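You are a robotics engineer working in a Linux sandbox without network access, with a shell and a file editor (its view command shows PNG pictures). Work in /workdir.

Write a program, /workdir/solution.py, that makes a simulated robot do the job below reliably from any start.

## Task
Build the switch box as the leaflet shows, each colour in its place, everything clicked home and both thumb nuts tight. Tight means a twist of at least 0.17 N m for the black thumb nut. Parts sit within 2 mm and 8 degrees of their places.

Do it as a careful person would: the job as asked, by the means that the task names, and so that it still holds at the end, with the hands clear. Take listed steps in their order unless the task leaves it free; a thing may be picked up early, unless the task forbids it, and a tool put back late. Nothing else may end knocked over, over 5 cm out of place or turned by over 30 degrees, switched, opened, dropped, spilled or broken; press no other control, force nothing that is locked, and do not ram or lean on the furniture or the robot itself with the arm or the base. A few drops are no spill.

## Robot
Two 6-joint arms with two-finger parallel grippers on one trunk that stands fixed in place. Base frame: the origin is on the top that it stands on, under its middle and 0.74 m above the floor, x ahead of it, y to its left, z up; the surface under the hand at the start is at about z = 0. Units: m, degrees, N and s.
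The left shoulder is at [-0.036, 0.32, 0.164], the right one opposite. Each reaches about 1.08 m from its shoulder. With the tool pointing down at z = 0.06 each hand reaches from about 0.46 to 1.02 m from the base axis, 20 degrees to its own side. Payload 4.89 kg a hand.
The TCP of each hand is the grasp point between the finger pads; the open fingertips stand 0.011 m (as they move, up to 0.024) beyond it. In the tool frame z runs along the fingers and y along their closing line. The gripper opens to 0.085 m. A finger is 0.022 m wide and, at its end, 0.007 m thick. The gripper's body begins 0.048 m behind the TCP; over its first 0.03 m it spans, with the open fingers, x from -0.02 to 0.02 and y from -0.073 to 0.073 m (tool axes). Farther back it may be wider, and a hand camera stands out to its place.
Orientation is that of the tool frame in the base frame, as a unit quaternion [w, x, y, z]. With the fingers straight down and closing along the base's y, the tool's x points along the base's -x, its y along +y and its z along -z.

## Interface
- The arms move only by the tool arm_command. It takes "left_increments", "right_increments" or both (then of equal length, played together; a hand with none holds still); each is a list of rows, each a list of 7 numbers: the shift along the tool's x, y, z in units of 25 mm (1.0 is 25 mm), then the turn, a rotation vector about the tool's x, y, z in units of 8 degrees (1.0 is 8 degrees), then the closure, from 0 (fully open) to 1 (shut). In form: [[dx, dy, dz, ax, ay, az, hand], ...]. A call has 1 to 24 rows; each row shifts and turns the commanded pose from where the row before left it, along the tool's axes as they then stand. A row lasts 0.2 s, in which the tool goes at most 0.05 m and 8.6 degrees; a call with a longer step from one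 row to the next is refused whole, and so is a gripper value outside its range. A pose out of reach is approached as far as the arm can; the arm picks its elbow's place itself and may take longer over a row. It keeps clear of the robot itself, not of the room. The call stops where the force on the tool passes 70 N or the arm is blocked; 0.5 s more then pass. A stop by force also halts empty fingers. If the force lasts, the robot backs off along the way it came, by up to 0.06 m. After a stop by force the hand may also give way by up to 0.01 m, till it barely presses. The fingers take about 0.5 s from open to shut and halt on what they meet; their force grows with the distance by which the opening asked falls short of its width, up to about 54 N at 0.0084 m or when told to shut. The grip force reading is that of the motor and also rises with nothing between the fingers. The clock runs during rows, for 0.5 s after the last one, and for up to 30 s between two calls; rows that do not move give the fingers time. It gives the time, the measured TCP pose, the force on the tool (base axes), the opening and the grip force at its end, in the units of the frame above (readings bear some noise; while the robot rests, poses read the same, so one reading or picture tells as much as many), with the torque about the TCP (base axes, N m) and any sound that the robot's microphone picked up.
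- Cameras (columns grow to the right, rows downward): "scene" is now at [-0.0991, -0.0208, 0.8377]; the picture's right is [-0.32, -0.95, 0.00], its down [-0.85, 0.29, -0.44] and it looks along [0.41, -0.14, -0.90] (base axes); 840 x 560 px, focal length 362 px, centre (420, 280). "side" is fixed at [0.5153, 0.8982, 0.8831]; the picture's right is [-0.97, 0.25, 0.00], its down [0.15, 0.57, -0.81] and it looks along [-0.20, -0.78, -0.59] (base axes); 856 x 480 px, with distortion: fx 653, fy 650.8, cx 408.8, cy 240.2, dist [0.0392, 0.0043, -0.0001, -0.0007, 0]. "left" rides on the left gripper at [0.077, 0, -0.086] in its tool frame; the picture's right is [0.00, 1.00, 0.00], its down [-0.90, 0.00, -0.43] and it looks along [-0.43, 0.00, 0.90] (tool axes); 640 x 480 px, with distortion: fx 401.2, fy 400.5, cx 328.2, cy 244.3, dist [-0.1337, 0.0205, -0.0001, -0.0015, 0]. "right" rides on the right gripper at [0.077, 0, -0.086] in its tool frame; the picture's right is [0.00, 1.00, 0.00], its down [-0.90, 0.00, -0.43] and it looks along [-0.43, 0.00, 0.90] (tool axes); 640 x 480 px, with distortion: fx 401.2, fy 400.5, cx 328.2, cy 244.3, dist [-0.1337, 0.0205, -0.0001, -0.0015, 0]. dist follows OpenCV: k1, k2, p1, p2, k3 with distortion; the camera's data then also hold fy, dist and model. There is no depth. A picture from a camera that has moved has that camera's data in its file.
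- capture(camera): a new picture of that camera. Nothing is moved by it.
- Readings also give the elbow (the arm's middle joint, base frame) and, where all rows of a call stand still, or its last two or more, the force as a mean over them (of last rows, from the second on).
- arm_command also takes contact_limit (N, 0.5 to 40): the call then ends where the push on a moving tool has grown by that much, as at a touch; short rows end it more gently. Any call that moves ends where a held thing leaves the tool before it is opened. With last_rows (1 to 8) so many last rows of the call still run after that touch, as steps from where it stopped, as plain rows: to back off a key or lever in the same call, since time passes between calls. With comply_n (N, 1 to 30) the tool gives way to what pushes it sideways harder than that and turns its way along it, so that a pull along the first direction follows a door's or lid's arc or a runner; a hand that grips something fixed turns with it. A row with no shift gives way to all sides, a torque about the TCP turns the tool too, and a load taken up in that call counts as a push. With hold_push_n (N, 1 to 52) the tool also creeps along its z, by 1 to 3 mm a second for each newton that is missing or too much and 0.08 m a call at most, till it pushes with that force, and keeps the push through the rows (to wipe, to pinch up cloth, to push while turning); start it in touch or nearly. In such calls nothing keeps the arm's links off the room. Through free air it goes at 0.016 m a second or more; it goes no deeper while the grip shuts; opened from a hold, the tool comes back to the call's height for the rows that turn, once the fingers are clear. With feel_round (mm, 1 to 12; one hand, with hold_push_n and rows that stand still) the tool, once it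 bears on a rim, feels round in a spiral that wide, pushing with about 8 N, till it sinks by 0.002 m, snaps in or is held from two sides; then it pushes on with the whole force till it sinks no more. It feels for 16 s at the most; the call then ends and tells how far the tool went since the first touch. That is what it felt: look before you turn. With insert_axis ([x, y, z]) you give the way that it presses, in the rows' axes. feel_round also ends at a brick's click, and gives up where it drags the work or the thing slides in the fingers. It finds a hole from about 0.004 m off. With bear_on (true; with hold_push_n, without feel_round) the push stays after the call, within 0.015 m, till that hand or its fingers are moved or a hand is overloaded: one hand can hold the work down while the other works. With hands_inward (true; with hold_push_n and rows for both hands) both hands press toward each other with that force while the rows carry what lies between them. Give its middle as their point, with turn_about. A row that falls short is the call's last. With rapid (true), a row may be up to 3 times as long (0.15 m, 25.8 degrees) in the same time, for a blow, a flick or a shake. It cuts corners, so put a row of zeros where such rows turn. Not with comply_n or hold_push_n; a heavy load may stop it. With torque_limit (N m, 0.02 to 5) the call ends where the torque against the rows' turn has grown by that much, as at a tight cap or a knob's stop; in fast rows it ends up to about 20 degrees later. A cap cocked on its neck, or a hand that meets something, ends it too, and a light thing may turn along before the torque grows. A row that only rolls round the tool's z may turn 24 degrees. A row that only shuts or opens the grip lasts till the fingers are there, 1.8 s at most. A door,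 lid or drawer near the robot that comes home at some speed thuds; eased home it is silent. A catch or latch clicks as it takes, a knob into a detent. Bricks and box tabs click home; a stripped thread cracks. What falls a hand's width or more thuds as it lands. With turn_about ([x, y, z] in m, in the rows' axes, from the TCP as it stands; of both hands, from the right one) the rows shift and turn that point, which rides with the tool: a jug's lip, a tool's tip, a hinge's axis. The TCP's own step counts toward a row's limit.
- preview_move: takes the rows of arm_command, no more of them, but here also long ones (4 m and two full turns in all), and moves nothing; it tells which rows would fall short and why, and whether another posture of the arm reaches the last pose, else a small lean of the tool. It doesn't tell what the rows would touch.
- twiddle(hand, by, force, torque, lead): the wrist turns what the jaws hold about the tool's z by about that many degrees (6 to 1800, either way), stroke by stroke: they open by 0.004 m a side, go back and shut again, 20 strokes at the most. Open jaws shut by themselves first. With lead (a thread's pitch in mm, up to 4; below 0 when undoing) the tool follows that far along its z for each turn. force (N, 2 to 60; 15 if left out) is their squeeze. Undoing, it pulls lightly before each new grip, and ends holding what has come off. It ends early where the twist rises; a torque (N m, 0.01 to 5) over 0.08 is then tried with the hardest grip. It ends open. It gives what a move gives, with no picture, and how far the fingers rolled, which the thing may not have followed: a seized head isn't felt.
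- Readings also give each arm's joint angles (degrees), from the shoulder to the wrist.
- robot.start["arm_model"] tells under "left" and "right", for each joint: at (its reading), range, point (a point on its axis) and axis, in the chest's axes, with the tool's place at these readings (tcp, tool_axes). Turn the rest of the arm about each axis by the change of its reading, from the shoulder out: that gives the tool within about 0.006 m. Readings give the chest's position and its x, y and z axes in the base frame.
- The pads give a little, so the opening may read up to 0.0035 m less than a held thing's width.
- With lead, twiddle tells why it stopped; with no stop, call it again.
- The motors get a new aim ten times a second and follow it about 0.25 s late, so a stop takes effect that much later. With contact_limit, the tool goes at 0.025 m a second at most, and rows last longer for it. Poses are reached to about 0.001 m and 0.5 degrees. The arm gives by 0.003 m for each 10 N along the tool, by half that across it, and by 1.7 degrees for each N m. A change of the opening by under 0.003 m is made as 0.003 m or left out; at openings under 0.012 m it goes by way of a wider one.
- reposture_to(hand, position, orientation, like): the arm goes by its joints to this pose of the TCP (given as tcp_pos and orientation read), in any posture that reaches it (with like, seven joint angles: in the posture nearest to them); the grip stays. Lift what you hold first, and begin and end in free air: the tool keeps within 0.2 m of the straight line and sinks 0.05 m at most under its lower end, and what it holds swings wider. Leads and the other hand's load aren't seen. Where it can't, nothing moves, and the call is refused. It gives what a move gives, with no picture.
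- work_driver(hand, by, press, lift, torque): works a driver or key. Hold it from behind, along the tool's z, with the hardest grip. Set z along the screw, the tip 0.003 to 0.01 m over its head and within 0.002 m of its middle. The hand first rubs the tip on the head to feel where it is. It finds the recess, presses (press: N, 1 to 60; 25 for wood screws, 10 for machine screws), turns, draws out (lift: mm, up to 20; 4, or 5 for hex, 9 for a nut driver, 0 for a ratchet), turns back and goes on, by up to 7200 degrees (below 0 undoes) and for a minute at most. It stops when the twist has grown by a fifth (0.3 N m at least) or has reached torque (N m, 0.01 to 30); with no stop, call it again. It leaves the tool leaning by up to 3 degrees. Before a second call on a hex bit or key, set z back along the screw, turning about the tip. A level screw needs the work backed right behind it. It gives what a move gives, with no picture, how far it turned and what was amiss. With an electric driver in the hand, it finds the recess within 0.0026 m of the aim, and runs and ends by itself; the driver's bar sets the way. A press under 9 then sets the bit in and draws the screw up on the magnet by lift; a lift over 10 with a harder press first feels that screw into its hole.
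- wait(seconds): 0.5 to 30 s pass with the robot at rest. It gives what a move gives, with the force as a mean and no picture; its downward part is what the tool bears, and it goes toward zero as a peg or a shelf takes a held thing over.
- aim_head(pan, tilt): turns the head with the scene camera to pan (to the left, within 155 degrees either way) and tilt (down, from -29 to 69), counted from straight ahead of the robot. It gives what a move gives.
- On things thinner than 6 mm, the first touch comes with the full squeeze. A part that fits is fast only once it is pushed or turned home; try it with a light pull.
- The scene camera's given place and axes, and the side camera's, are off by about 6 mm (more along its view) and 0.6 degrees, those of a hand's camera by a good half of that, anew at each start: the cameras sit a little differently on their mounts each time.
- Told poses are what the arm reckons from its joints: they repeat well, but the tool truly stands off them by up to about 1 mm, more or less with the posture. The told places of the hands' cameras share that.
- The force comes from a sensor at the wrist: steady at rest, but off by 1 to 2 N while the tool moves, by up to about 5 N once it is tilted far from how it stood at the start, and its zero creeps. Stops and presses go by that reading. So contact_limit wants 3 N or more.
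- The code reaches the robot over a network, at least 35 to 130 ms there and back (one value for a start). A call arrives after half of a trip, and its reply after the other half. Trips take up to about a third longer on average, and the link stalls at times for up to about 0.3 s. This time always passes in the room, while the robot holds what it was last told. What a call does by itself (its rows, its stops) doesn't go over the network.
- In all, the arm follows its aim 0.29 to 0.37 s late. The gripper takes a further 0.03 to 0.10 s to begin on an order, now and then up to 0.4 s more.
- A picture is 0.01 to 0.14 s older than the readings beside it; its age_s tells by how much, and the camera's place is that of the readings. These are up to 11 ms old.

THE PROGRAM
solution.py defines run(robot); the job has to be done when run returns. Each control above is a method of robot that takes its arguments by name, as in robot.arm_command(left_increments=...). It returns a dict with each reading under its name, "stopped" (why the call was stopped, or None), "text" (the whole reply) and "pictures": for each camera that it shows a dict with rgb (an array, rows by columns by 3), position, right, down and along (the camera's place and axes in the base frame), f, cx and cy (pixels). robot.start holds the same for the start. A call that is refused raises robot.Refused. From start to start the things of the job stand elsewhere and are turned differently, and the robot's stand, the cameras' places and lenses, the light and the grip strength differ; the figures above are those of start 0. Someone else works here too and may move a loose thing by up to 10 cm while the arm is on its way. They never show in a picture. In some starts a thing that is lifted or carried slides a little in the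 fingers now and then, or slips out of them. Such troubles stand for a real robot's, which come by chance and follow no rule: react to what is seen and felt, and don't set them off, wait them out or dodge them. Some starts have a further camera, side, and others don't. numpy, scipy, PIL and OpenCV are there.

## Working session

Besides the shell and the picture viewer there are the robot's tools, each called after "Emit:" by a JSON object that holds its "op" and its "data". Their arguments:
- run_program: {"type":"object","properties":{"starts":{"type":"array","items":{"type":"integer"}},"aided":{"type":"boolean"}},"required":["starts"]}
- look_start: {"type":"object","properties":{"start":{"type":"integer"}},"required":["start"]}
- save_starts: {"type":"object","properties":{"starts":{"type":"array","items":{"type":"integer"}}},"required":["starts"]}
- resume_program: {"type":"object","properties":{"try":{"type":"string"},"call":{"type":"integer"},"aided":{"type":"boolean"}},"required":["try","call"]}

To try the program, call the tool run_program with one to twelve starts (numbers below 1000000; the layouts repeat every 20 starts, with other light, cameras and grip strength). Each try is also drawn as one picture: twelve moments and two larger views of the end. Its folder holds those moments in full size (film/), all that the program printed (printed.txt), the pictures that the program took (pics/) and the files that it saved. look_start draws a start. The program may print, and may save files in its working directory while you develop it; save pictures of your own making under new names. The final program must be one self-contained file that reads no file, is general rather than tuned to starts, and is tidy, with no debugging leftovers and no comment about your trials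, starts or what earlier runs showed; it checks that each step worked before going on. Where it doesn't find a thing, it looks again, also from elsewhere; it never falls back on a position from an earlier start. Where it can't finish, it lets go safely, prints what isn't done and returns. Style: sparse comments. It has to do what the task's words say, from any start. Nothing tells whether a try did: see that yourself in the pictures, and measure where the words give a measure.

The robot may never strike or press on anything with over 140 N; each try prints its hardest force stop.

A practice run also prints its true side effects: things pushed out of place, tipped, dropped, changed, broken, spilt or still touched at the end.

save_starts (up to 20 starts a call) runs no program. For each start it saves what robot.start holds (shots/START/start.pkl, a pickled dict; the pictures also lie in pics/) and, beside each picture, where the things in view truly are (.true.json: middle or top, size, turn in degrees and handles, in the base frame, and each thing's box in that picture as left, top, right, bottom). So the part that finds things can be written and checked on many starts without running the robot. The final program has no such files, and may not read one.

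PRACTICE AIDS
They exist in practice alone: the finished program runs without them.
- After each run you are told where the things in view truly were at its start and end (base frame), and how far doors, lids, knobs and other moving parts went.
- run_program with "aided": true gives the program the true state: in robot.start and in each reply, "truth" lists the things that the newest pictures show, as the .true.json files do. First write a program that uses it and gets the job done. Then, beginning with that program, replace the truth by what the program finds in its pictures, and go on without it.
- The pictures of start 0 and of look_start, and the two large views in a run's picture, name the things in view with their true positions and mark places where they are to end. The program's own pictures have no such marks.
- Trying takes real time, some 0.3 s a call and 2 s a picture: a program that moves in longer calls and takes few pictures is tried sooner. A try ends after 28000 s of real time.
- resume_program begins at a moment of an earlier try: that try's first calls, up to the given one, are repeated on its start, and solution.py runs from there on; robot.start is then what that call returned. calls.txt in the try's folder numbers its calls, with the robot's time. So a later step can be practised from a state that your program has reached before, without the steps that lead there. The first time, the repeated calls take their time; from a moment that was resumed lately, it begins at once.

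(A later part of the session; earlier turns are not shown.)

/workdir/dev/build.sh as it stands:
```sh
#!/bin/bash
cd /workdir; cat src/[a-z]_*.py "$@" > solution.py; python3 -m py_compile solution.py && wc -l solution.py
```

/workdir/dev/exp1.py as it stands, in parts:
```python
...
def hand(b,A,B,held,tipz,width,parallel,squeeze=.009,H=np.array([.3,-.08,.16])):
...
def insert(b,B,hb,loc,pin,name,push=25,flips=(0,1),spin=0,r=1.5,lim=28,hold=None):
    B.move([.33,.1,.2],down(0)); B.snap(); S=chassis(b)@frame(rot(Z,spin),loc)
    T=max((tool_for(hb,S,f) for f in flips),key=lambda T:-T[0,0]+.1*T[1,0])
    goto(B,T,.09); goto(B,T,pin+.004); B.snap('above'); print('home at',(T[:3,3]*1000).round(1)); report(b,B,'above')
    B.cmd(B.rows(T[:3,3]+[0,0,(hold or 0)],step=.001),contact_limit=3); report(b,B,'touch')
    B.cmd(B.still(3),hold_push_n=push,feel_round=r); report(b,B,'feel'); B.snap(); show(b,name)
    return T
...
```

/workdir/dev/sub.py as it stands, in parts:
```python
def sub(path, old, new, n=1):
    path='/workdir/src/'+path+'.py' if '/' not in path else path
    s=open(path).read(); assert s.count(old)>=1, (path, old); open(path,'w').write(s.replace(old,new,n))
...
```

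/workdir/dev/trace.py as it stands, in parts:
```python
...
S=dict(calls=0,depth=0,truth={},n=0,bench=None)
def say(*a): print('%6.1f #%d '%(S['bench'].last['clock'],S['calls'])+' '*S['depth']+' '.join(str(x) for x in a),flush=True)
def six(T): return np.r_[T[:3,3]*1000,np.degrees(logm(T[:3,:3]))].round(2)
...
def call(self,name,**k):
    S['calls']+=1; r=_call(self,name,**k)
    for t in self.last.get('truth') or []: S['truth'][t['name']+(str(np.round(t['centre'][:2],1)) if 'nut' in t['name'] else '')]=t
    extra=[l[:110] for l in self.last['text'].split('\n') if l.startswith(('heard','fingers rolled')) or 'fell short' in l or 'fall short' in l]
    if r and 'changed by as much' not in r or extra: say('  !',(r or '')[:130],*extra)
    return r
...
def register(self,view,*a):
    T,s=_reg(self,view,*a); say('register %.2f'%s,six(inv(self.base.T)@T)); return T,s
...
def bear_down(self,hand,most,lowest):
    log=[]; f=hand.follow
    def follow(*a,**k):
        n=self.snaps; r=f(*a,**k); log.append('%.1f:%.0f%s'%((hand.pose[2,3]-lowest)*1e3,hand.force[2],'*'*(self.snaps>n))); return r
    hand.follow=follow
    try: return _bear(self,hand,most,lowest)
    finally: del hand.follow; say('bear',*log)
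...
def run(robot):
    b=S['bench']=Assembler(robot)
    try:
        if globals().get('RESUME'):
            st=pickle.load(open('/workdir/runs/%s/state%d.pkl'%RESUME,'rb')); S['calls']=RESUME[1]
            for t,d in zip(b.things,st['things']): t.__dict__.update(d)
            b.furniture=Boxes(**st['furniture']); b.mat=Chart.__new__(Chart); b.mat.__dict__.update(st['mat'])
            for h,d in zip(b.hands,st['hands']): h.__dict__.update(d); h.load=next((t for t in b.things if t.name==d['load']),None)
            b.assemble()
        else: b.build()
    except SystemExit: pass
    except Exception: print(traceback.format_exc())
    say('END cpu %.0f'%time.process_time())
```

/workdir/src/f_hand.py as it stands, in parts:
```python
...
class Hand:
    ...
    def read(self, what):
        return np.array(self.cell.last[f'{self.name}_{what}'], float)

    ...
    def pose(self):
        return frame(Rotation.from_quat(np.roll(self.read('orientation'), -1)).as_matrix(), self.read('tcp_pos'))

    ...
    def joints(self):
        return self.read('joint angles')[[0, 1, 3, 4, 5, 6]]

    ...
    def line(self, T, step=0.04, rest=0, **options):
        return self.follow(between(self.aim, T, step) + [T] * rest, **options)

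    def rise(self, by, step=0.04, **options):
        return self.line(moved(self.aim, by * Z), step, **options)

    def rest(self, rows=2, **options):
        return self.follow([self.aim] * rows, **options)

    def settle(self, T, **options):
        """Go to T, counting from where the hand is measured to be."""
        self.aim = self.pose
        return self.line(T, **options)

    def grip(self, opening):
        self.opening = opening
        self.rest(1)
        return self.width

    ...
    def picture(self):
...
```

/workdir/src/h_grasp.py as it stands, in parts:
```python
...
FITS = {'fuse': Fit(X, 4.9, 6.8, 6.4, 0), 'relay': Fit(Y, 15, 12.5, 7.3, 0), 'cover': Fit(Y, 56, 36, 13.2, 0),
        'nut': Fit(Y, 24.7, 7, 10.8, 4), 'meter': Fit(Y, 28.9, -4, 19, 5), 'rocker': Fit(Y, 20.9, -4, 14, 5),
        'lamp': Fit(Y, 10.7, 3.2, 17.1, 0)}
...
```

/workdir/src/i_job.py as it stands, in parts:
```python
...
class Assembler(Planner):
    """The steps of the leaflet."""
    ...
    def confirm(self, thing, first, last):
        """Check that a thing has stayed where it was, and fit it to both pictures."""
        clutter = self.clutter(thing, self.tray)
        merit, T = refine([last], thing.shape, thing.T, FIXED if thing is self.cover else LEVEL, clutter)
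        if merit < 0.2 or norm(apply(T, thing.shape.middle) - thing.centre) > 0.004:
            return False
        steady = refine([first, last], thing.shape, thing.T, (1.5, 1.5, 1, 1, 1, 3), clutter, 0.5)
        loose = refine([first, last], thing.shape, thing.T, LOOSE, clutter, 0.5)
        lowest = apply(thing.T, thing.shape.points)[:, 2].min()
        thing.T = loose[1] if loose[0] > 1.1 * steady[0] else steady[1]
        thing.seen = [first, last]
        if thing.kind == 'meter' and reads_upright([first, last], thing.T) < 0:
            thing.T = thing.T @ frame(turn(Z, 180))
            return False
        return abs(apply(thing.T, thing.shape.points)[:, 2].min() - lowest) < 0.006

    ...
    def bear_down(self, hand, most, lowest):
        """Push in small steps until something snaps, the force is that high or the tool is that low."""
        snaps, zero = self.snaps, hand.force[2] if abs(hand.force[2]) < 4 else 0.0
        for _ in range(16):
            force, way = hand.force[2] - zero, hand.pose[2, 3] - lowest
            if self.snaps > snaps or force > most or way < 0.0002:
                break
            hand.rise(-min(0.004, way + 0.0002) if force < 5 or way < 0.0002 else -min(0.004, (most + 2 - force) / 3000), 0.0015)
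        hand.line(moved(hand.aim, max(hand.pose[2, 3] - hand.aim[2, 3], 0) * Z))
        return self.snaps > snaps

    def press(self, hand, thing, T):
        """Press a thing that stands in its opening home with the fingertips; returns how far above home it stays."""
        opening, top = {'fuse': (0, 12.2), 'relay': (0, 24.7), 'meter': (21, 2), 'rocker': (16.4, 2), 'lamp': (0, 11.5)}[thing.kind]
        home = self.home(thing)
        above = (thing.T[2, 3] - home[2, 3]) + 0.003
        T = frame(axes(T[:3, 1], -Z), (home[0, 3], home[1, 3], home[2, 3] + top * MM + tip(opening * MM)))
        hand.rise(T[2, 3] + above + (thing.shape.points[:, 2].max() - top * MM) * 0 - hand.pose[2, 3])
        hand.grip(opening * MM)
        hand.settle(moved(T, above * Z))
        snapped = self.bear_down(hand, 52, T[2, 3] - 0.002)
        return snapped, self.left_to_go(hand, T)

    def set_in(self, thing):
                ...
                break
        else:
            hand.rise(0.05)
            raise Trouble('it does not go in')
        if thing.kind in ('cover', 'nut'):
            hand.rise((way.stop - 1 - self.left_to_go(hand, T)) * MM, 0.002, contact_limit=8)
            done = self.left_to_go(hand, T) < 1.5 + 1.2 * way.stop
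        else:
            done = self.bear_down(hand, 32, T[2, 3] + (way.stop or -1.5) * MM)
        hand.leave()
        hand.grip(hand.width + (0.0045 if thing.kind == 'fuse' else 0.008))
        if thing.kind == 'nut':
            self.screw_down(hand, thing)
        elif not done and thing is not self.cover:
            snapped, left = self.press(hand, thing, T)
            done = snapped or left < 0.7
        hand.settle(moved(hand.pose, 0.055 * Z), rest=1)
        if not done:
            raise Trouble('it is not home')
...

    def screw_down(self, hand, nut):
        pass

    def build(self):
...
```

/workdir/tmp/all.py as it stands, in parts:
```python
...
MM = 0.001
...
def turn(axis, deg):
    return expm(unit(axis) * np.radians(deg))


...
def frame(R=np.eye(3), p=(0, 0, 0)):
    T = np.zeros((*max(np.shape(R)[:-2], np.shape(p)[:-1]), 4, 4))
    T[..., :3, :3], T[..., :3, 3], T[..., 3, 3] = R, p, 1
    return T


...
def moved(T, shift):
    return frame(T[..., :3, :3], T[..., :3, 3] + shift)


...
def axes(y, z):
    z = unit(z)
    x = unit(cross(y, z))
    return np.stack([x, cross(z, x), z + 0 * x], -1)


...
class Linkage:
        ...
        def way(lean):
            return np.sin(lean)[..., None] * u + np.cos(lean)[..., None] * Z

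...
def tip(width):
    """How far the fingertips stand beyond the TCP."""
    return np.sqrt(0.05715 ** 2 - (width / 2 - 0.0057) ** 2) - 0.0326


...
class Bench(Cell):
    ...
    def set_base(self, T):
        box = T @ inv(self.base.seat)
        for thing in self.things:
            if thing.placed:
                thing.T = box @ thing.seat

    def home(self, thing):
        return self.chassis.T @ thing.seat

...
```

```bash
cd /workdir; cat dev/sub.py; cat > /tmp/e.py <<'E'
import sys; sys.path.insert(0,'dev')
from sub import *
sub('i_job',"        hand.rise(T[2, 3] + above + (thing.shape.points[:, 2].max() - top * MM) * 0 - hand.pose[2, 3])","        hand.rise(T[2, 3] + above - hand.pose[2, 3])")
sub('i_job',"        thing.seen = [first, last]\n","")
sub('i_job','''        hand.line(moved(hand.aim, max(hand.pose[2, 3] - hand.aim[2, 3], 0) * Z))
        return self.snaps > snaps
''','''        return self.snaps > snaps

    def ease(self, hand):
        hand.line(moved(hand.aim, max(hand.pose[2, 3] - hand.aim[2, 3], 0) * Z))
''')
sub('i_job','''        snapped = self.bear_down(hand, 52, T[2, 3] - 0.002)
''','''        snapped = self.bear_down(hand, 52, T[2, 3] - 0.002)
        self.ease(hand)
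''')
sub('i_job','''(way.stop or -1.5) * MM)
''','''(way.stop or -1.5) * MM)
            self.ease(hand)
''')
sub('i_job','''    def screw_down(self, hand, nut):
        pass
''','''    def over_stud(self, hand, nut, above):
        """Set the open fingers round the nut, upright and in line with its stud."""
        self.set_base(self.register(hand.picture())[0])
        height = above + FITS['nut'].tips * MM + tip(FITS['nut'].width * MM)
        T = frame(axes(hand.pose[:3, 1], -Z), self.home(nut)[:3, 3] + height * Z)
        hand.settle(T @ frame(turn(Z, hand.linkage.side * np.clip(hand.joints[5], -60, 60) * 0)))

    def twist(self, hand, readings=3):
        """The torque with which the nut resists, as a mean at rest."""
        values = []
        for _ in range(readings):
            self.call('wait', seconds=0.5)
            values.append(hand.read('moment')[2])
        return np.mean(values)

    def screw_down(self, hand, nut):
        """Run the nut down its stud, then tighten it while pressing the box onto the mat."""
        above = nut.T[2, 3] - self.home(nut)[2, 3]
        for _ in range(5):
            self.over_stud(hand, nut, above)
            before = hand.pose[2, 3]
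            stopped = self.call('twiddle', hand=hand.name, by=900, force=15, lead=0.8, torque=0.08)
            hand.aim, hand.opening = hand.pose, hand.width
            above = max(above + hand.pose[2, 3] - before, 0)
            if stopped:
                break
        self.over_stud(hand, nut, 0)
        zero = self.twist(hand)
        hand.grip(0)
        self.bear_down(hand, 22, hand.pose[2, 3] - 0.003)
        for _ in range(16):
            hand.line(hand.aim @ frame(turn(Z, 8)), rest=1)
            if self.twist(hand) - zero > 0.3:
                break
        self.ease(hand)
        hand.grip(hand.width + 0.01)
''')
E
python3 /tmp/e.py; cat >> dev/trace.py <<'E'
_twist=Assembler.twist
def twist(self,hand,*a):
    r=_twist(self,hand,*a); say('twist %.3f'%r,'F',hand.force,'j6 %.0f'%hand.joints[5],'z %.2f'%(hand.pose[2,3]*1e3)); return r
Assembler.twist=twist
E
dev/build.sh dev/trace.py
```

```text
def sub(path, old, new, n=1):
    path='/workdir/src/'+path+'.py' if '/' not in path else path
    s=open(path).read(); assert s.count(old)>=1, (path, old); open(path,'w').write(s.replace(old,new,n))
def between(path, a, b, new):
    path='/workdir/src/'+path+'.py' if '/' not in path else path
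    s=open(path).read(); i=s.index(a); j=s.index(b,i) if b else len(s); open(path,'w').write(s[:i]+new+s[j:])
1938 solution.py
```

Emit:
{"op": "run_program", "data": {"starts": [22,24], "aided": true}}

```text
start 22: the program ran to its end; ended at 3295 s after 2584 calls; force stops 0; side effects: none; picture: runs/019_start22/film.png
truly, at the start (base frame, m): steel chassis middle [0.305, 0.14, 0.036], turned -90.0 degrees; grey cover middle [0.302, 0.463, 0.028], turned 115.0 degrees; brown blade fuse middle [0.373, 0.008, 0.002], turned -37.0 degrees; red blade fuse middle [0.362, 0.131, 0.002], turned 25.0 degrees; blue blade fuse middle [0.37, -0.292, 0.002], turned 60.0 degrees; yellow blade fuse middle [0.136, -0.111, 0.002], turned -131.0 degrees; plug-in relay middle [0.437, -0.028, 0.008], turned -103.0 degrees; black thumb nut middle [0.178, 0.052, 0.008], turned 33.0 degrees; black thumb nut middle [0.222, -0.11, 0.008], turned 36.0 degrees; panel voltmeter middle [0.309, -0.043, 0.024], turned -171.0 degrees; red rocker switch middle [0.133, -0.185, 0.007], turned -87.0 degrees; green rocker switch middle [0.409, 0.175, 0.007], turned 24.0 degrees; yellow rocker switch middle [0.068, 0.061, 0.007], turned -97.0 degrees; blue rocker switch middle [0.434, 0.236, 0.007], turned -104.0 degrees; red pilot lamp middle [0.456, 0.182, 0.006], turned -1.0 degrees; green pilot lamp middle [0.18, 0.149, 0.006], turned 92.0 degrees
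truly, at the end (base frame, m): 
nge [ 0.87  0.4  -1.43  0.02  0.98 -0.23] w 10.0
3183.9 #2501 suits left yellow lamp -> False cpu 0.0
3188.9 #2505  gauge left 2 merit 0.43 change [-0.04  0.05  0.08  0.01 -0.06 -0.08] w 10.0
3195.5 #2510 hand_over left yellow lamp -> True cpu 0.3
3195.5 #2511 gauge right 1 merit 0.14 change [0. 0. 0. 0. 0. 0.] w 10.9
3203.1 #2514 register 0.79 [-0.34  0.1   0.   -0.12  0.16 -0.12]
3203.1 #2514 gauge right 1 merit 0.23 change [ 0.26 -0.14 -2.35 -0.45 -2.22 -0.01] w 10.9
3208.2 #2519 register 0.75 [ 0.27 -0.22 -0.02 -0.03  0.05  0.05]
3208.2 #2519 register 0.80 [ 0.3  -0.52  0.37 -0.08 -0.23  0.19]
3208.2 #2519 gauge right 2 merit 0.21 change [-1.21 -0.03  2.04  0.91  0.91  0.03] w 10.9
3213.0 #2523  left 13.26 side [ 0.79 -0.18] F [-0.8 -1.1 -1.9]
3213.0 #2523 enter right yellow lamp -> True cpu 0.0
3217.9 #2527 bear 10.7:-1 6.6:-2 2.6:-1 -0.4:-1
3224.1 #2533  bear -0.5:-1
3224.9 #2534  left -2.53 side [-0.16 -0.63] F [-0.6 -1.6 -1.3]
3224.9 #2534 press right yellow lamp -> (False,-2.528) cpu 0.0
3226.2 #2536 ===== blue lamp [227. 153.   6.]
3226.2 #2536  any_pick blue lamp -> pick right w9.5 o20.5 tilt0 p[12.8  0.  21.1] cpu 0.1
3234.6 #2539   spot blamp 0.51
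3234.6 #2539  any_pick blue lamp -> pick right w9.5 o20.5 tilt0 p[12.8  0.  21.1] cpu 0.1
3237.4 #2541  confirm True merit 0.52 0.46 change [ 0.  -0.  -0.3] at [227.6 154.1   5.8] low -0.3 up [-0.99  0.    0.1 ]
3244.7 #2547 pick_up blue lamp -> right cpu 1.6
3244.7 #2548 gauge right 1 merit 0.30 change [-0.01  0.01 -0.13 -0.01  0.58 -0.1 ] w 9.5
3244.7 #2548 suits right blue lamp -> False cpu 0.0
3256.9 #2553  gauge right 2 merit 0.41 change [ 0.35  0.04 -0.51 -0.01  0.26 -0.11] w 9.5
3263.6 #2558 hand_over right blue lamp -> True cpu 0.6
3263.6 #2559 gauge left 1 merit 0.10 change [0. 0. 0. 0. 0. 0.] w 10.4
3270.1 #2562 register 0.79 [-0.62  0.03 -0.33 -0.15 -0.22 -0.04]
3270.1 #2562 gauge left 1 merit 0.17 change [ 1.42 -0.37 -2.08 -0.85 -0.86 -0.01] w 10.4
3276.5 #2567 register 0.78 [-0.12 -0.35  0.21 -0.12 -0.03  0.15]
3276.5 #2567 register 0.67 [ 1.2   0.17  0.72 -0.11 -0.12  0.09]
3276.5 #2567 gauge left 2 merit 0.19 change [-0.52 -0.13  0.88 -0.42  0.26 -0.01] w 10.4
3281.3 #2571  left 13.01 side [-0.34  0.97] F [-0.7 -0.4  0.1]
3281.3 #2571 enter left blue lamp -> True cpu 0.0
3286.4 #2575 bear 10.6:0 6.7:0 2.9:0 -0.6:0
3292.5 #2581  bear -0.7:0
3293.4 #2582  left -2.84 side [-0.23 -0.1 ] F [-0.4  0.6  0.4]
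3293.4 #2582 press left blue lamp -> (False,-2.843) cpu 0.0
3294.7 #2584 END cpu 170

start 24: the program ran to its end; ended at 1956 s after 1200 calls; force stops 1, the hardest at 70 N; side effects: none; picture: runs/019_start24/film.png
truly, at the start (base frame, m): steel chassis middle [0.238, 0.132, 0.036], turned -170.0 degrees; grey cover middle [0.27, 0.323, 0.028], turned 177.0 degrees; brown blade fuse middle [0.391, -0.036, 0.002], turned -33.0 degrees; red blade fuse middle [0.471, -0.043, 0.002], turned 40.0 degrees; blue blade fuse middle [0.258, 0.024, 0.002], turned 57.0 degrees; yellow blade fuse middle [0.335, -0.022, 0.002], turned -123.0 degrees; plug-in relay middle [0.465, -0.116, 0.008], turned -33.0 degrees; black thumb nut middle [0.433, -0.295, 0.008], turned 9.0 degrees; black thumb nut middle [0.425, -0.353, 0.008], turned 83.0 degrees; panel voltmeter middle [0.203, -0.226, 0.011], turned 113.0 degrees; red rocker switch middle [0.418, 0.146, 0.007], turned -10.0 degrees; green rocker switch middle [0.273, -0.079, 0.007], turned -141.0 degrees; yellow rocker switch middle [0.373, -0.421, 0.007], turned 70.0 degrees; blue rocker switch middle [0.155, -0.051, 0.007], turned 103.0 degrees; red pilot lamp middle [0.463, 0.016, 0.006], turned 37.0 degrees; green pilot lamp middle [0.288, -0.036, 0.006], turned -171.0 degrees
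truly, at the end (base frame, m): steel chassis middle [0.392, 0.182, 0.036], turned -137.0 degrees; grey cover middle [0.269, 0.321, 0.028], turned 178.0 degrees; brown blade fuse middle [0.344, 0.264, 0.002], turned 83.0 degrees; red blade fuse middle [0.483, 0.424, 0.002], turned -105.0 degrees; blue blade fuse middle [0.399, 0.189, 0.021], turned -137.0 degrees; yellow blade fuse middle [0.317, 0.259, 0.002], turned -119.0 degrees; plug-in relay middle [0.43, 0.218, 0.023], turned -137.0 degrees; black thumb nut middle [0.462, 0.249, 0.069], turned -35.0 degrees; black thumb nut middle [0.321, 0.115, 0.069], turned -6.0 degrees; panel voltmeter middle [0.433, 0.215, 0.05], turned -136.0 degrees; red rocker switch middle [0.348, 0.202, 0.007], turned 100.0 degrees; green rocker switch middle [0.43, 0.071, 0.013], turned -177.0 degrees; yellow rocker switch middle [0.362, 0.082, 0.007], turned -146.0 degrees; blue rocker switch middle [0.314, 0.145, 0.012], turned -37.0 degrees; red pilot lamp middle [0.43, 0.161, 0.008], turned -152.0 degrees; green pilot lamp middle [0.39, 0.156, 0.017], turned -135.0 degrees
0.1
1874.7 #1145  look left -> None cpu 7.2
1884.4 #1148    spot blamp 0.43
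1884.4 #1148  search blue lamp -> None cpu 0.2
1884.4 #1148 pick_up blue lamp TROUBLE it could not be sighted
blue lamp: it could not be sighted
1884.4 #1148 ===== blue lamp [ 231. -418.    6.]
1884.4 #1148  any_pick blue lamp -> pick left w9.5 o20.5 tilt0 p[-12.8   0.   21.1] cpu 0.1
1884.4 #1148   step_aside right -> False cpu 0.0
1884.4 #1148   step_aside right -> False cpu 0.1
1884.4 #1148   step_aside right -> False cpu 0.1
1884.4 #1148   step_aside right -> False cpu 0.1
1884.4 #1148   step_aside right -> False cpu 0.0
1884.4 #1148   step_aside right -> False cpu 0.1
1884.4 #1148   step_aside right -> False cpu 0.1
1884.4 #1148   step_aside right -> False cpu 0.1
1884.4 #1148   step_aside right -> False cpu 0.0
1884.4 #1148   step_aside right -> False cpu 0.1
1884.4 #1148   step_aside right -> False cpu 0.1
1884.4 #1148   step_aside right -> False cpu 0.1
1884.4 #1148  look left -> None cpu 7.1
1894.1 #1151    spot blamp 0.40
1894.1 #1151  search blue lamp -> None cpu 0.2
1894.1 #1151  any_pick blue lamp -> pick left w9.5 o20.5 tilt0 p[-12.8   0.   21.1] cpu 0.1
1901.0 #1155   spot blamp 0.47
1901.0 #1155  any_pick blue lamp -> pick left w9.5 o20.5 tilt0 p[-12.8   0.   21.1] cpu 0.1
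1902.8 #1157  confirm True merit 0.47 0.39 change [ 0.   0.  -0.4] at [ 230.8 -418.     5.7] low -0.3 up [-0.99 -0.    0.1 ]
1910.6 #1163 pick_up blue lamp -> left cpu 8.2
1910.6 #1164 gauge left 1 merit 0.12 change [0. 0. 0. 0. 0. 0.] w 9.9
1910.6 #1164 suits left blue lamp -> False cpu 0.0
1916.9 #1168  gauge left 2 merit 0.34 change [-0.53  0.46 -0.37 -0.1   0.5   1.05] w 9.9
1923.8 #1173 hand_over left blue lamp -> True cpu 0.3
1923.8 #1174 gauge right 1 merit 0.06 change [0. 0. 0. 0. 0. 0.] w 10.7
1930.2 #1178 register 0.71 [-0.72  0.61 -0.02 -0.06  0.03  0.04]
1930.2 #1178 gauge right 1 merit 0.17 change [ 1.08  0.02 -2.14 -0.44 -0.26  0.  ] w 10.7
1937.4 #1183 register 0.73 [-0.1   0.36  0.37 -0.01 -0.03  0.06]
1937.4 #1183 register 0.69 [ 1.18 -0.03  0.72  0.16 -0.49  0.21]
1937.4 #1183 gauge right 2 merit 0.20 change [-1.57 -0.08  2.81 -1.04  0.51  0.01] w 10.7
1942.4 #1187  left 13.06 side [-0.35  0.4 ] F [ 0.8 -0.6  1.7]
1942.4 #1187 enter right blue lamp -> True cpu 0.0
1947.6 #1191 bear 10.5:1 7.1:1 2.9:2 -0.4:2
1954.0 #1197  bear -0.2:1
1954.8 #1198  left -2.08 side [ 0.26 -0.4 ] F [ 1.  -0.2  1.1]
1954.8 #1198 press right blue lamp -> (False,-2.084) cpu 0.0
1956.2 #1200 END cpu 179
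```

```bash
cd /workdir; python3 - <<'E'
import sys; sys.path.insert(0,'dev')
from sub import *
sub('dev/trace.py',"for x in a),flush=True)","for x in a),flush=True,file=LOG)")
sub('dev/trace.py',"S=dict(","LOG=open('log.txt','w')\nS=dict(")
sub('dev/trace.py',"    except Exception: print(traceback.format_exc())","    except Exception: print(traceback.format_exc()); say(traceback.format_exc())")
E
head -n 75 runs/019_start24/printed.txt | cut -c1-170
```

```text
  19.5 #19  calibrate -> 0.827 cpu 0.3
  43.6 #34  calibrate -> 0.800 cpu 0.3
  43.6 #34  spot bfuse 0.60 rfuse 0.51 yfuse 0.55 bfuse 0.56 rrelay 0.48 fnut 0.61 snut 0.61 mmeter 0.47 rrocker 0.35 grocker 0.38 yrocker 0.46 brocker 0.35 rlamp 0.35 gl
  43.6 #34 take_stock -> None cpu 10.7
  43.6 #34 ===== blue fuse [258.  24.   2.]
  43.6 #34  any_pick blue fuse -> pick right w18.2 o29.2 tilt0 p[ 6.4  0.  22.9] cpu 0.0
  58.6 #36   spot bfuse 0.77
  58.6 #36  any_pick blue fuse -> pick right w18.2 o29.2 tilt0 p[ 6.4  0.  22.9] cpu 0.1
  61.1 #38  confirm True merit 0.78 0.74 change [ 0.  -0.1 -0.1] at [258.5  24.5   2. ] low -0.2 up [ 1.   -0.    0.05]
  68.5 #44 pick_up blue fuse -> right cpu 0.6
  68.5 #45 gauge right 1 merit 0.50 change [ 1.09  0.18 -1.97 -0.42  1.96 -0.22] w 18.3
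  68.5 #45 suits right blue fuse -> False cpu 0.0
  76.0 #49  gauge right 2 merit 0.47 change [-0.21  0.01  0.31 -0.01 -1.28  0.08] w 18.3
  82.8 #54 hand_over right blue fuse -> True cpu 0.3
  82.8 #55 gauge left 1 merit 0.06 change [0. 0. 0. 0. 0. 0.] w 5.2
  88.5 #58 register 0.69 [-0.09 -0.21  0.53 -0.05 -0.04 -0.03]
  88.5 #58 gauge left 1 merit 0.10 change [0. 0. 0. 0. 0. 0.] w 5.2
  98.2 #63 register 0.75 [-0.14  0.02  0.23  0.02  0.04  0.02]
  98.2 #63 register 0.83 [-0.77 -0.13  0.14 -0.24  0.16  0.13]
  98.2 #63 gauge left 2 merit 0.11 change [0. 0. 0. 0. 0. 0.] w 5.2
 102.9 #67  left 6.12 side [0.81 0.5 ] F [ 0.2  0.1 -0.8]
 106.5 #70  left 6.12 side [ 0.41 -0.04] F [-0.5  0.3  0. ]
 109.7 #73  left 6.42 side [0.54 0.14] F [-0.2 -0.1  0.3]
 113.1 #76  left 6.52 side [-0.67 -0.35] F [-0.1  0.2  0.1]
 116.4 #79  left 6.52 side [-0.49  0.63] F [ 0.1  0.1 -1.3]
 119.7 #82  left 6.32 side [-0.1  -0.05] F [-0.1 -0.4  0. ]
 123.1 #85  left 7.12 side [0.04 0.74] F [-0.1 -0.2  0.6]
 126.3 #88  left 6.62 side [-0.13 -0.75] F [-0.6  0.2 -0.4]
 129.6 #91  left 6.12 side [-0.06 -0.36] F [-0.9  0.2 -0.2]
 132.9 #94  left 6.22 side [-0.17  0.68] F [-0.2  0.2  0.2]
 136.2 #97  left 6.42 side [ 0.57 -0.27] F [-0.1  0.2 -0.5]
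 139.6 #100  left 6.62 side [-0.54  0.34] F [-1.   0.1  0. ]
 142.8 #103  left 7.02 side [-0.56  1.36] F [-0.7  0.8  0.3]
 146.1 #106  left 6.22 side [-0.32 -0.72] F [ 0.1 -0.6 -0.6]
 147.0 #107 enter left blue fuse -> False cpu 0.1
 152.2 #112 register 0.75 [ 0.13 -0.64  0.27 -0.11 -0.    0.15]
 152.2 #112 register 0.80 [-0.7  -0.66 -0.11 -0.23  0.04  0.23]
 152.2 #112 gauge left 2 merit 0.15 change [0. 0. 0. 0. 0. 0.] w 5.2
 156.8 #116  left 6.45 side [-0.59  0.8 ] F [ 0.9  0.1 -0.7]
 160.2 #119  left 6.55 side [0.21 0.14] F [-0.6  0.5  0.3]
 163.4 #122  left 6.55 side [0.35 0.93] F [-0.4 -0.1 -0.2]
 166.7 #125  left 6.65 side [-0.56  0.39] F [-1.  -0.5  0.3]
 170.1 #128  left 6.65 side [0.03 0.28] F [-0.2 -0.2 -1.1]
 173.3 #131  left 7.25 side [ 0.16 -0.66] F [-0.7  0.5  0.4]
 176.6 #134  left 6.75 side [0.2  0.65] F [-0.3  0.1 -0.9]
 179.8 #137  left 7.15 side [-0.77 -0.19] F [-0.1  0.1 -0.7]
 183.1 #140  left 6.95 side [ 0.23 -0.27] F [-0.4  0.6 -0.1]
 186.4 #143  left 6.95 side [ 0.07 -0.03] F [-1.1  0.5 -0.6]
 189.8 #146  left 7.05 side [0.91 0.12] F [-0.6 -0.2 -0.2]
 192.9 #149  left 7.35 side [-0.76  0.42] F [-1.1  0.  -1.2]
 196.2 #152  left 7.55 side [0.14 0.36] F [-0.6  0.1 -0.8]
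 199.5 #155  left 7.25 side [-0.2  -0.39] F [0.2 0.1 0. ]
 200.4 #156 enter left blue fuse -> False cpu 0.1
blue fuse: it does not go in
 201.5 #157 ===== blue fuse [259.  25.   2.]
 201.5 #158 gauge left 1 merit 0.09 change [0. 0. 0. 0. 0. 0.] w 5.2
 202.8 #160 register 0.71 [ 0.23  0.22 -0.42 -0.   -0.06  0.03]
 202.8 #160 gauge left 1 merit 0.09 change [0. 0. 0. 0. 0. 0.] w 5.2
 210.2 #165 register 0.74 [-0.03 -0.48  0.29  0.05  0.04  0.03]
 210.2 #165 register 0.83 [-0.46 -0.66 -0.28 -0.18  0.03  0.21]
 210.2 #165 gauge left 2 merit 0.14 change [0. 0. 0. 0. 0. 0.] w 5.2
 214.9 #169  left 7.29 side [-0.3   0.91] F [-0.7  0.  -0.6]
 218.1 #172  left 7.69 side [-0.09  0.36] F [-0.3 -0.4 -1.7]
 221.1 #175  left 8.19 side [ 0.37 -0.43] F [ 0.2  0.6 -0.1]
 224.2 #178  left 7.59 side [0.15 0.01] F [ 0.  -0.1 -1. ]
 227.6 #181  left 8.09 side [-0.49  0.95] F [-0.9 -1.1 -1. ]
 230.6 #184  left 8.59 side [-0.81 -0.22] F [ 0.3 -0.1  0.3]
 233.7 #187  left 8.69 side [-0.6  -0.15] F [-0.4  0.   0.2]
 236.6 #190  left 8.69 side [-0.48 -0.07] F [-1.2  0.7 -0.2]
 239.6 #193  left 8.69 side [0.07 0.13] F [0.  0.1 0.3]
 242.8 #196 enter left blue fuse TROUBLE it slipped out of the fingers
blue fuse: it slipped out of the fingers
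 242.8 #196 ===== blue fuse [248. 134.  25.]
 242.8 #196  any_pick blue fuse -> pick left w4.9 o15.9 tilt0 p[ 0.   0.  31.3] cpu 0.0
 245.2 #198   spot bfuse 0.50
```

```bash
cd /workdir; cat > dev/ov.py <<'E'
import sys,glob,cv2,numpy as np
# ov.py run lo hi [pattern] [width]
run=glob.glob('/workdir/runs/%s*'%sys.argv[1])[-1]; lo,hi=int(sys.argv[2]),int(sys.argv[3]); pat=sys.argv[4] if len(sys.argv)>4 else ''
W=int(sys.argv[5]) if len(sys.argv)>5 else 1320
ims=[cv2.imread(f) for f in sorted(glob.glob(run+'/ov/*.jpg')) if lo<=int(f.split('/')[-1][:4])<=hi and pat in f.split('/')[-1]]
rows=[[]]
for im in ims:
    if sum(i.shape[1] for i in rows[-1])+im.shape[1]>W: rows.append([])
    rows[-1].append(im)
rows=[np.hstack(r) for r in rows]; w=max(r.shape[1] for r in rows)
cv2.imwrite('/workdir/tmp/m.png',np.vstack([cv2.copyMakeBorder(r,0,0,0,w-r.shape[1],0) for r in rows])); print(len(ims),len(rows))
E
python3 dev/ov.py 019_start24 0 115
```

```text
7 3
```

View /workdir/tmp/m.png

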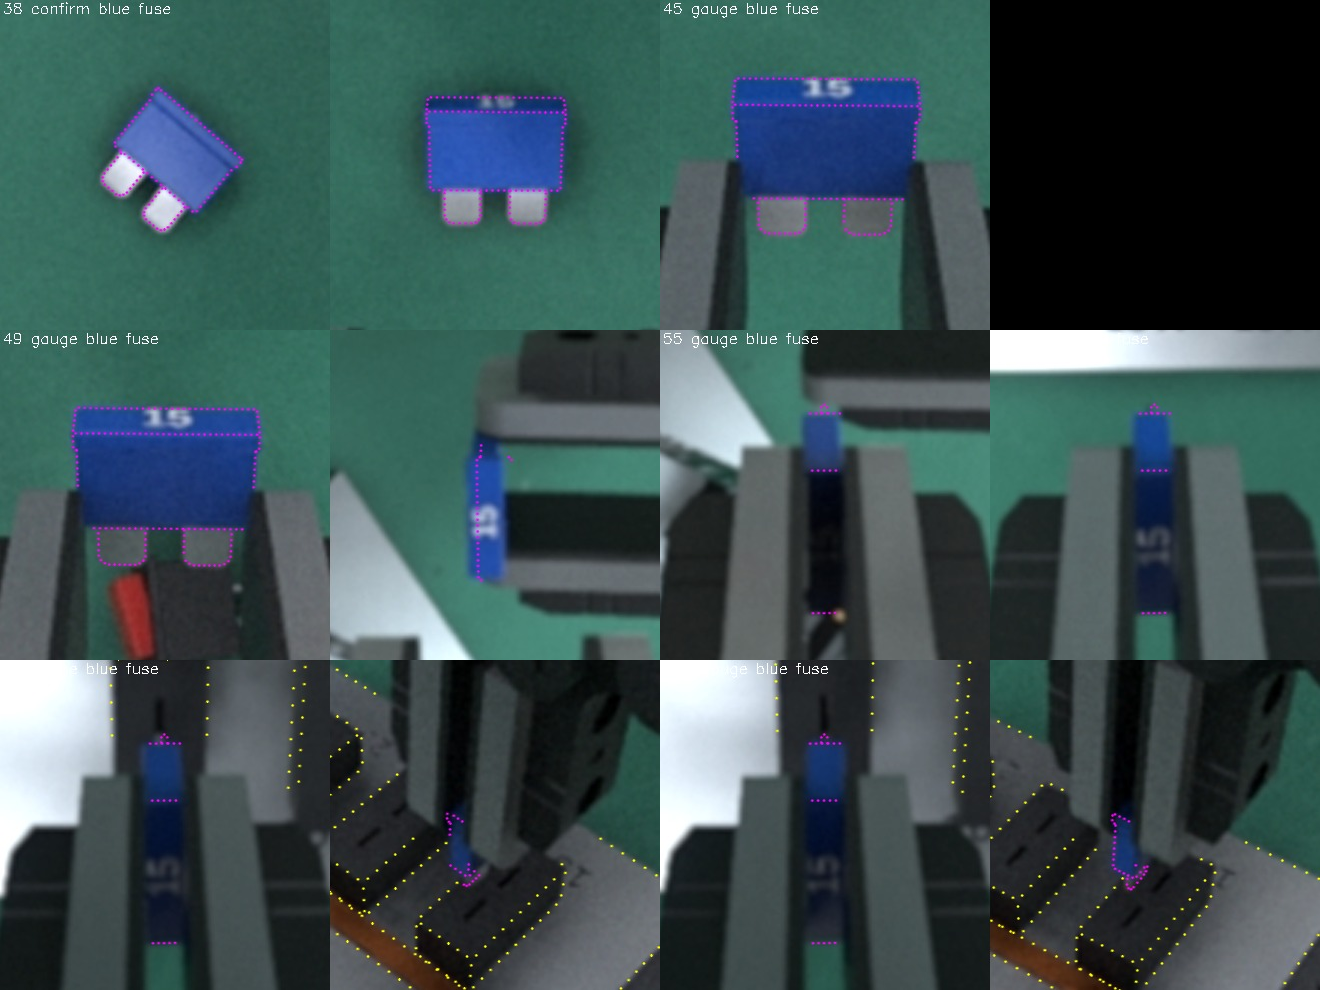

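```bash
cd /workdir; for r in 019_start24 019_start22; do echo; echo == $r; grep -E "=====|TROUBLE|enter|bear|press|TRUE|twist|  !" runs/$r/printed.txt | grep -v "TROUBLE the box" | sed -E 's/ cpu [0-9.]+//; s/^ *[0-9.]+ //' | cut -c1-130 | head -n 78 | tr -s ' ' | paste -sd'|' | cut -c1-4800; done
```

```text
== 019_start24
#34 ===== blue fuse [258. 24. 2.]|#107 enter left blue fuse -> False|#156 enter left blue fuse -> False|#157 ===== blue fuse [259. 25. 2.]|#196 enter left blue fuse TROUBLE it slipped out of the fingers|#196 ===== blue fuse [248. 134. 25.]|#214 ===== blue fuse [248. 133. 21.]|#221 ===== blue fuse [248. 133. 21.]|#228 ===== blue fuse [248. 133. 21.]|#235 ===== red fuse [471. -44. 2.]|#248 ! heard: thud|#262 ===== red fuse [472. -44. 3.]|#269 ===== red fuse [472. -44. 3.]|#279 ===== red fuse [472. -44. 3.]|#287 ===== red fuse [472. -44. 3.]|#295 ===== red fuse [472. -44. 3.]|#303 ===== yellow fuse [334. -23. 2.]|#317 ! heard: thud|#331 ===== yellow fuse [335. -22. 2.]|#339 ===== yellow fuse [335. -22. 2.]|#347 ===== yellow fuse [335. -22. 2.]|#355 ===== yellow fuse [335. -22. 2.]|#363 ===== yellow fuse [335. -22. 2.]|#371 ===== brown fuse [391. -37. 2.]|#384 ! heard: thud|#398 ===== brown fuse [391. -36. 2.]|#407 ===== brown fuse [391. -36. 2.]|#415 ===== brown fuse [391. -36. 2.]|#423 ===== brown fuse [391. -36. 2.]|#431 ===== brown fuse [391. -36. 2.]|#439 ===== relay [ 465. -117. 8.]|#452 ! heard: thud|#477 enter left relay -> True|#482 bear 4.4:8 3.6:17 2.4:25 1.8:31 1.4:34|#492 ! heard: snap|#492 bear 2.8:4 2.8:14 2.7:21 2.6:32 -0.2:34*|#493 press left relay -> (True,-1.485)|#495 TRUE [-0.3 -0.4 0.3] 0.0 2|#495 ===== cover [271. 322. 28.]|#508 pick_up cover TROUBLE the grip missed|#508 ===== cover [270. 323. 28.]|#518 pick_up cover TROUBLE the grip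 missed|#518 ===== cover [270. 322. 28.]|#528 pick_up cover TROUBLE the grip missed|#528 ===== cover [270. 322. 28.]|#538 pick_up cover TROUBLE the grip missed|#538 ===== cover [270. 321. 28.]|#548 pick_up cover TROUBLE the grip missed|#548 ===== cover [270. 321. 28.]|#556 ! stopped in row 1 (right hand): the force on the tool passed its limit at 70 N (the readings are from after the stop); th|#558 pick_up cover TROUBLE the grip missed|#558 ===== first nut [ 433. -296. 8.]|#581 enter left first nut -> True|#586 ! fingers rolled: 900.0|#589 ! fingers rolled: 900.0|#592 ! the twist at the wrist rose to the torque asked for fingers rolled: 322.0|#597 twist -0.023 F [-0.4 0.3 -0.6] j6 2 z 91.10|#601 bear 2.9:8 2.9:18 2.9:24|#605 twist 0.167 F [-7.3 0.9 23. ] j6 -5 z 91.20|#609 twist 0.160 F [-7.4 1.1 23.1] j6 -13 z 91.10|#613 twist 0.353 F [-3.3 0.5 20. ] j6 -21 z 90.40|#617 TRUE [0.1 0.4 0.7] 102.0 0|#617 TRUE [446.3 407.8 -60.3] 219.0 0|#617 ===== second nut [ 425. -353. 8.]|#642 enter right second nut -> True|#647 ! fingers rolled: 900.0|#650 ! fingers rolled: 900.0|#653 ! the twist at the wrist rose to the torque asked for fingers rolled: 344.0|#658 twist -0.007 F [0.4 0.2 1. ] j6 -4 z 92.00|#663 bear 3.0:8 3.0:18 2.9:22 2.9:25|#667 twist 0.077 F [-4.2 -5.8 24.3] j6 4 z 91.70|#671 twist 0.143 F [-4.5 -6.8 24.4] j6 11 z 91.60|#675 twist 0.397 F [-1. -2.9 21.1] j6 19 z 90.90|#679 TRUE [-193.9 -1.3 0.7] 102.0 0|#679 TRUE [0.6 0.6 0.7] 131.0 0|#679 ===== meter [ 203. -226. 11.]|#705 enter left meter -> True|#708 bear 5.7:-1 2.0:-1 0.0:-1

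== 019_start22
#34 ===== blue fuse [ 371. -292. 2.]|#109 enter left blue fuse -> False|#158 enter left blue fuse -> False|#159 ===== blue fuse [ 370. -292. 2.]|#208 enter left blue fuse -> True|#212 ! heard: snap|#212 bear 6.0:8 4.6:16 3.6:25 0.2:25*|#216 TRUE [0. 0. 0.1] 0.0 1|#216 ===== red fuse [361. 131. 2.]|#291 enter right red fuse -> False|#340 enter right red fuse -> False|#341 ===== red fuse [362. 131. 2.]|#393 enter right red fuse -> False|#442 enter right red fuse -> False|#443 ===== red fuse [362. 131. 2.]|#495 enter right red fuse -> False|#544 enter right red fuse -> False|#545 ===== red fuse [362. 131. 2.]|#597 enter right red fuse -> False|#646 enter right red fuse -> False|#647 ===== red fuse [362. 131. 2.]|#699 enter right red fuse -> False|#748 enter right red fuse -> False|#749 ===== red fuse [362. 131. 2.]|#801 enter right red fuse -> False|#850 enter right red fuse -> False|#851 ===== yellow fuse [ 137. -112. 2.]|#866 pick_up yellow fuse TROUBLE the grip missed|#866 ===== yellow fuse [ 137. -111. 3.]|#880 ! heard: thud|#940 enter right yellow fuse -> False|#989 enter right yellow fuse -> False|#990 ===== yellow fuse [ 128. -105. 2.]|#1042 enter right yellow fuse -> False|#1091 enter right yellow fuse -> False|#1092 ===== yellow fuse [ 128. -105. 2.]|#1144 enter right yellow fuse -> False|#1193 enter right yellow fuse -> False|#1194 ===== yellow fuse [ 128. -105. 2.]|#1246 enter right yellow fuse -> False|#1295 enter right yellow fuse -> False|#1296 ===== yellow fuse [ 128. -105. 2.]|#1348 enter right yellow fuse -> False|#1397 enter right yellow fuse -> False|#1398 ===== brown fuse [372. 8. 2.]|#1471 enter left brown fuse -> False|#1476 ===== brown fuse [373. 8. 2.]|#1557 enter right brown fuse -> False|#1606 enter right brown fuse -> False|#1607 =====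 brown fuse [409. 61. 2.]|#1659 enter right brown fuse -> False|#1708 enter right brown fuse -> False|#1709 ===== brown fuse [409. 61. 2.]|#1761 enter right brown fuse -> False|#1810 enter right brown fuse -> False|#1811 ===== brown fuse [409. 61. 2.]|#1864 enter right brown fuse -> False|#1913 enter right brown fuse -> False|#1914 ===== brown fuse [409. 61. 2.]|#1966 enter right brown fuse -> False|#2015 enter right brown fuse -> False|#2016 ===== relay [437. -28. 8.]|#2051 enter left relay -> True|#2055 ! heard: snap|#2055 bear 7.3:8 6.1:16 4.0:22 1.3:24*|#2059 TRUE [-0. 0. 0.3] 0.0 0|#2059 ===== cover [302. 462. 28.]|#2077 ===== cover [302. 462. 28.]|#2085 ===== cover [302. 462. 28.]|#2092 ===== cover [302. 462. 28.]|#2099 ===== cover [302. 462. 28.]|#2106 ===== cover [302. 462. 28.]|#2113 ===== first nut [ 222. -110. 8.]|#2133 enter right first nut -> True|#2138 ! fingers rolled: 900.0|#2141 ! fingers rolled: 900.0|#2144 ! the twist at the wrist rose to the torque asked for fingers rolled: 331.0|#2149 twist -0.013 F [-0.1 -0.8 -0.6] j6 -16 z 91.50
```

```bash
cd /workdir; awk '$2>="#235" && $2<="#262" && length($2)==4' runs/019_start24/printed.txt | cut -c1-190; sed -n '240,262p' runs/019_start24/calls.txt | tr '\n' ';'; echo; awk '$2>="#495" && $2<="#518" && length($2)==4' runs/019_start24/printed.txt | cut -c1-190; awk '$2>="#2059" && $2<="#2085" && length($2)==5' runs/019_start22/printed.txt | cut -c1-190; python3 dev/ov.py 019_start24 235 262
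```

```text
 293.2 #235 ===== red fuse [471. -44.   2.]
 293.2 #235  any_pick red fuse -> pick right w18.2 o29.2 tilt0 p[ 6.4  0.  22.9] cpu 0.1
 299.6 #237   spot rfuse 0.41
 299.6 #237  any_pick red fuse -> pick right w18.2 o29.2 tilt0 p[ 6.4  0.  22.9] cpu 0.0
 302.2 #239  confirm True merit 0.41 0.72 change [-0.1 -0.1  0.3] at [471.7 -43.5   2.6] low 0.4 up [ 1.   -0.    0.04]
 309.8 #245 pick_up red fuse -> right cpu 0.6
 309.8 #246 gauge right 1 merit 0.56 change [ 0.01  0.03 -0.35  0.18  0.13 -0.08] w 18.3
 309.8 #246 suits right red fuse -> False cpu 0.0
 317.8 #248     !  heard: thud
 317.8 #250  gauge right 2 merit 0.50 change [ 0.2   0.03 -0.32  0.23 -0.06  0.24] w 18.3
 324.6 #255 hand_over right red fuse -> True cpu 0.3
 324.6 #256 gauge left 1 merit 0.09 change [0. 0. 0. 0. 0. 0.] w 5.2
 329.9 #259 register 0.05 [-5.59  2.18  0.19  0.02  0.05  0.68]
 334.8 #262 ===== red fuse [472. -44.   3.]
240 303.4 s arm_command;241 305.1 s arm_command;242 306.6 s arm_command;243 307.6 s arm_command;244 308.9 s arm_command;245 309.8 s arm_command;246 309.9 s capture;247 315.4 s arm_command;248 317.8 s arm_command;249 317.9 s capture;250 318.0 s capture;251 319.0 s arm_command;252 321.1 s arm_command;253 322.2 s arm_command;254 323.3 s arm_command;255 324.6 s arm_command;256 324.8 s capture;257 327.6 s arm_command;258 329.9 s arm_command;259 330.0 s capture;260 332.4 s arm_command;261 334.8 s arm_command;262 334.9 s capture;
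 667.7 #495 TRUE [-0.3 -0.4  0.3] 0.0 2
 667.7 #495 ===== cover [271. 322.  28.]
 667.7 #495  any_pick cover -> pick right w56.0 o81.0 tilt0 p[ 0.   0.  23.3] cpu 0.1
 678.8 #499  any_pick cover -> pick right w56.0 o81.0 tilt0 p[-0.   0.  20.3] cpu 0.1
 682.2 #502  confirm True merit 0.80 0.64 change [-0.1 -0.   0. ] at [270.  322.6  28.3] low 0.0 up [0. 0. 1.]
 690.3 #508 pick_up cover TROUBLE the grip missed
 690.3 #508 ===== cover [270. 323.  28.]
 690.3 #508  any_pick cover -> pick right w56.0 o81.0 tilt0 p[-0.1  0.  20.1] cpu 0.1
 692.1 #510  any_pick cover -> pick right w56.0 o81.0 tilt0 p[-0.   0.  20.4] cpu 0.0
 694.3 #512  confirm True merit 0.80 0.65 change [-0. -0.  0.] at [270.3 322.3  28.5] low 0.4 up [ 0. -0.  1.]
 702.6 #518 pick_up cover TROUBLE the grip missed
 702.6 #518 ===== cover [270. 322.  28.]
 702.6 #518  any_pick cover -> pick right w56.0 o81.0 tilt0 p[-0.   0.  20.4] cpu 0.0
2317.7 #2059 TRUE [-0.   0.   0.3] 0.0 0
2317.7 #2059 ===== cover [302. 462.  28.]
2317.7 #2059  any_pick cover -> pick left w56.0 o81.0 tilt0 p[-0.  0. 56.] cpu 0.0
2321.4 #2061  any_pick cover -> pick left w56.0 o81.0 tilt0 p[-0.  0. 56.] cpu 0.0
2323.8 #2063  confirm True merit 0.79 0.73 change [ 0. -0. -0.] at [302.2 462.3  28. ] low -0.1 up [-0. -0.  1.]
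2332.2 #2069 pick_up cover -> left cpu 0.8
2332.2 #2070 gauge left 1 merit 0.63 change [ 0.05  0.07 -0.3   0.51  0.03  0.19] w 55.9
2341.5 #2074 register 0.00 [ 0.  0.  0. -0. -0. -0.]
2345.4 #2077 ===== cover [302. 462.  28.]
2345.4 #2078 gauge left 1 merit 0.40 change [-0.01  0.1  -0.01 -0.34 -0.01 -0.02] w 55.9
2351.3 #2082 register 0.00 [ 0. -0.  0.  0. -0. -0.]
2355.2 #2085 ===== cover [302. 462.  28.]
4 2
```

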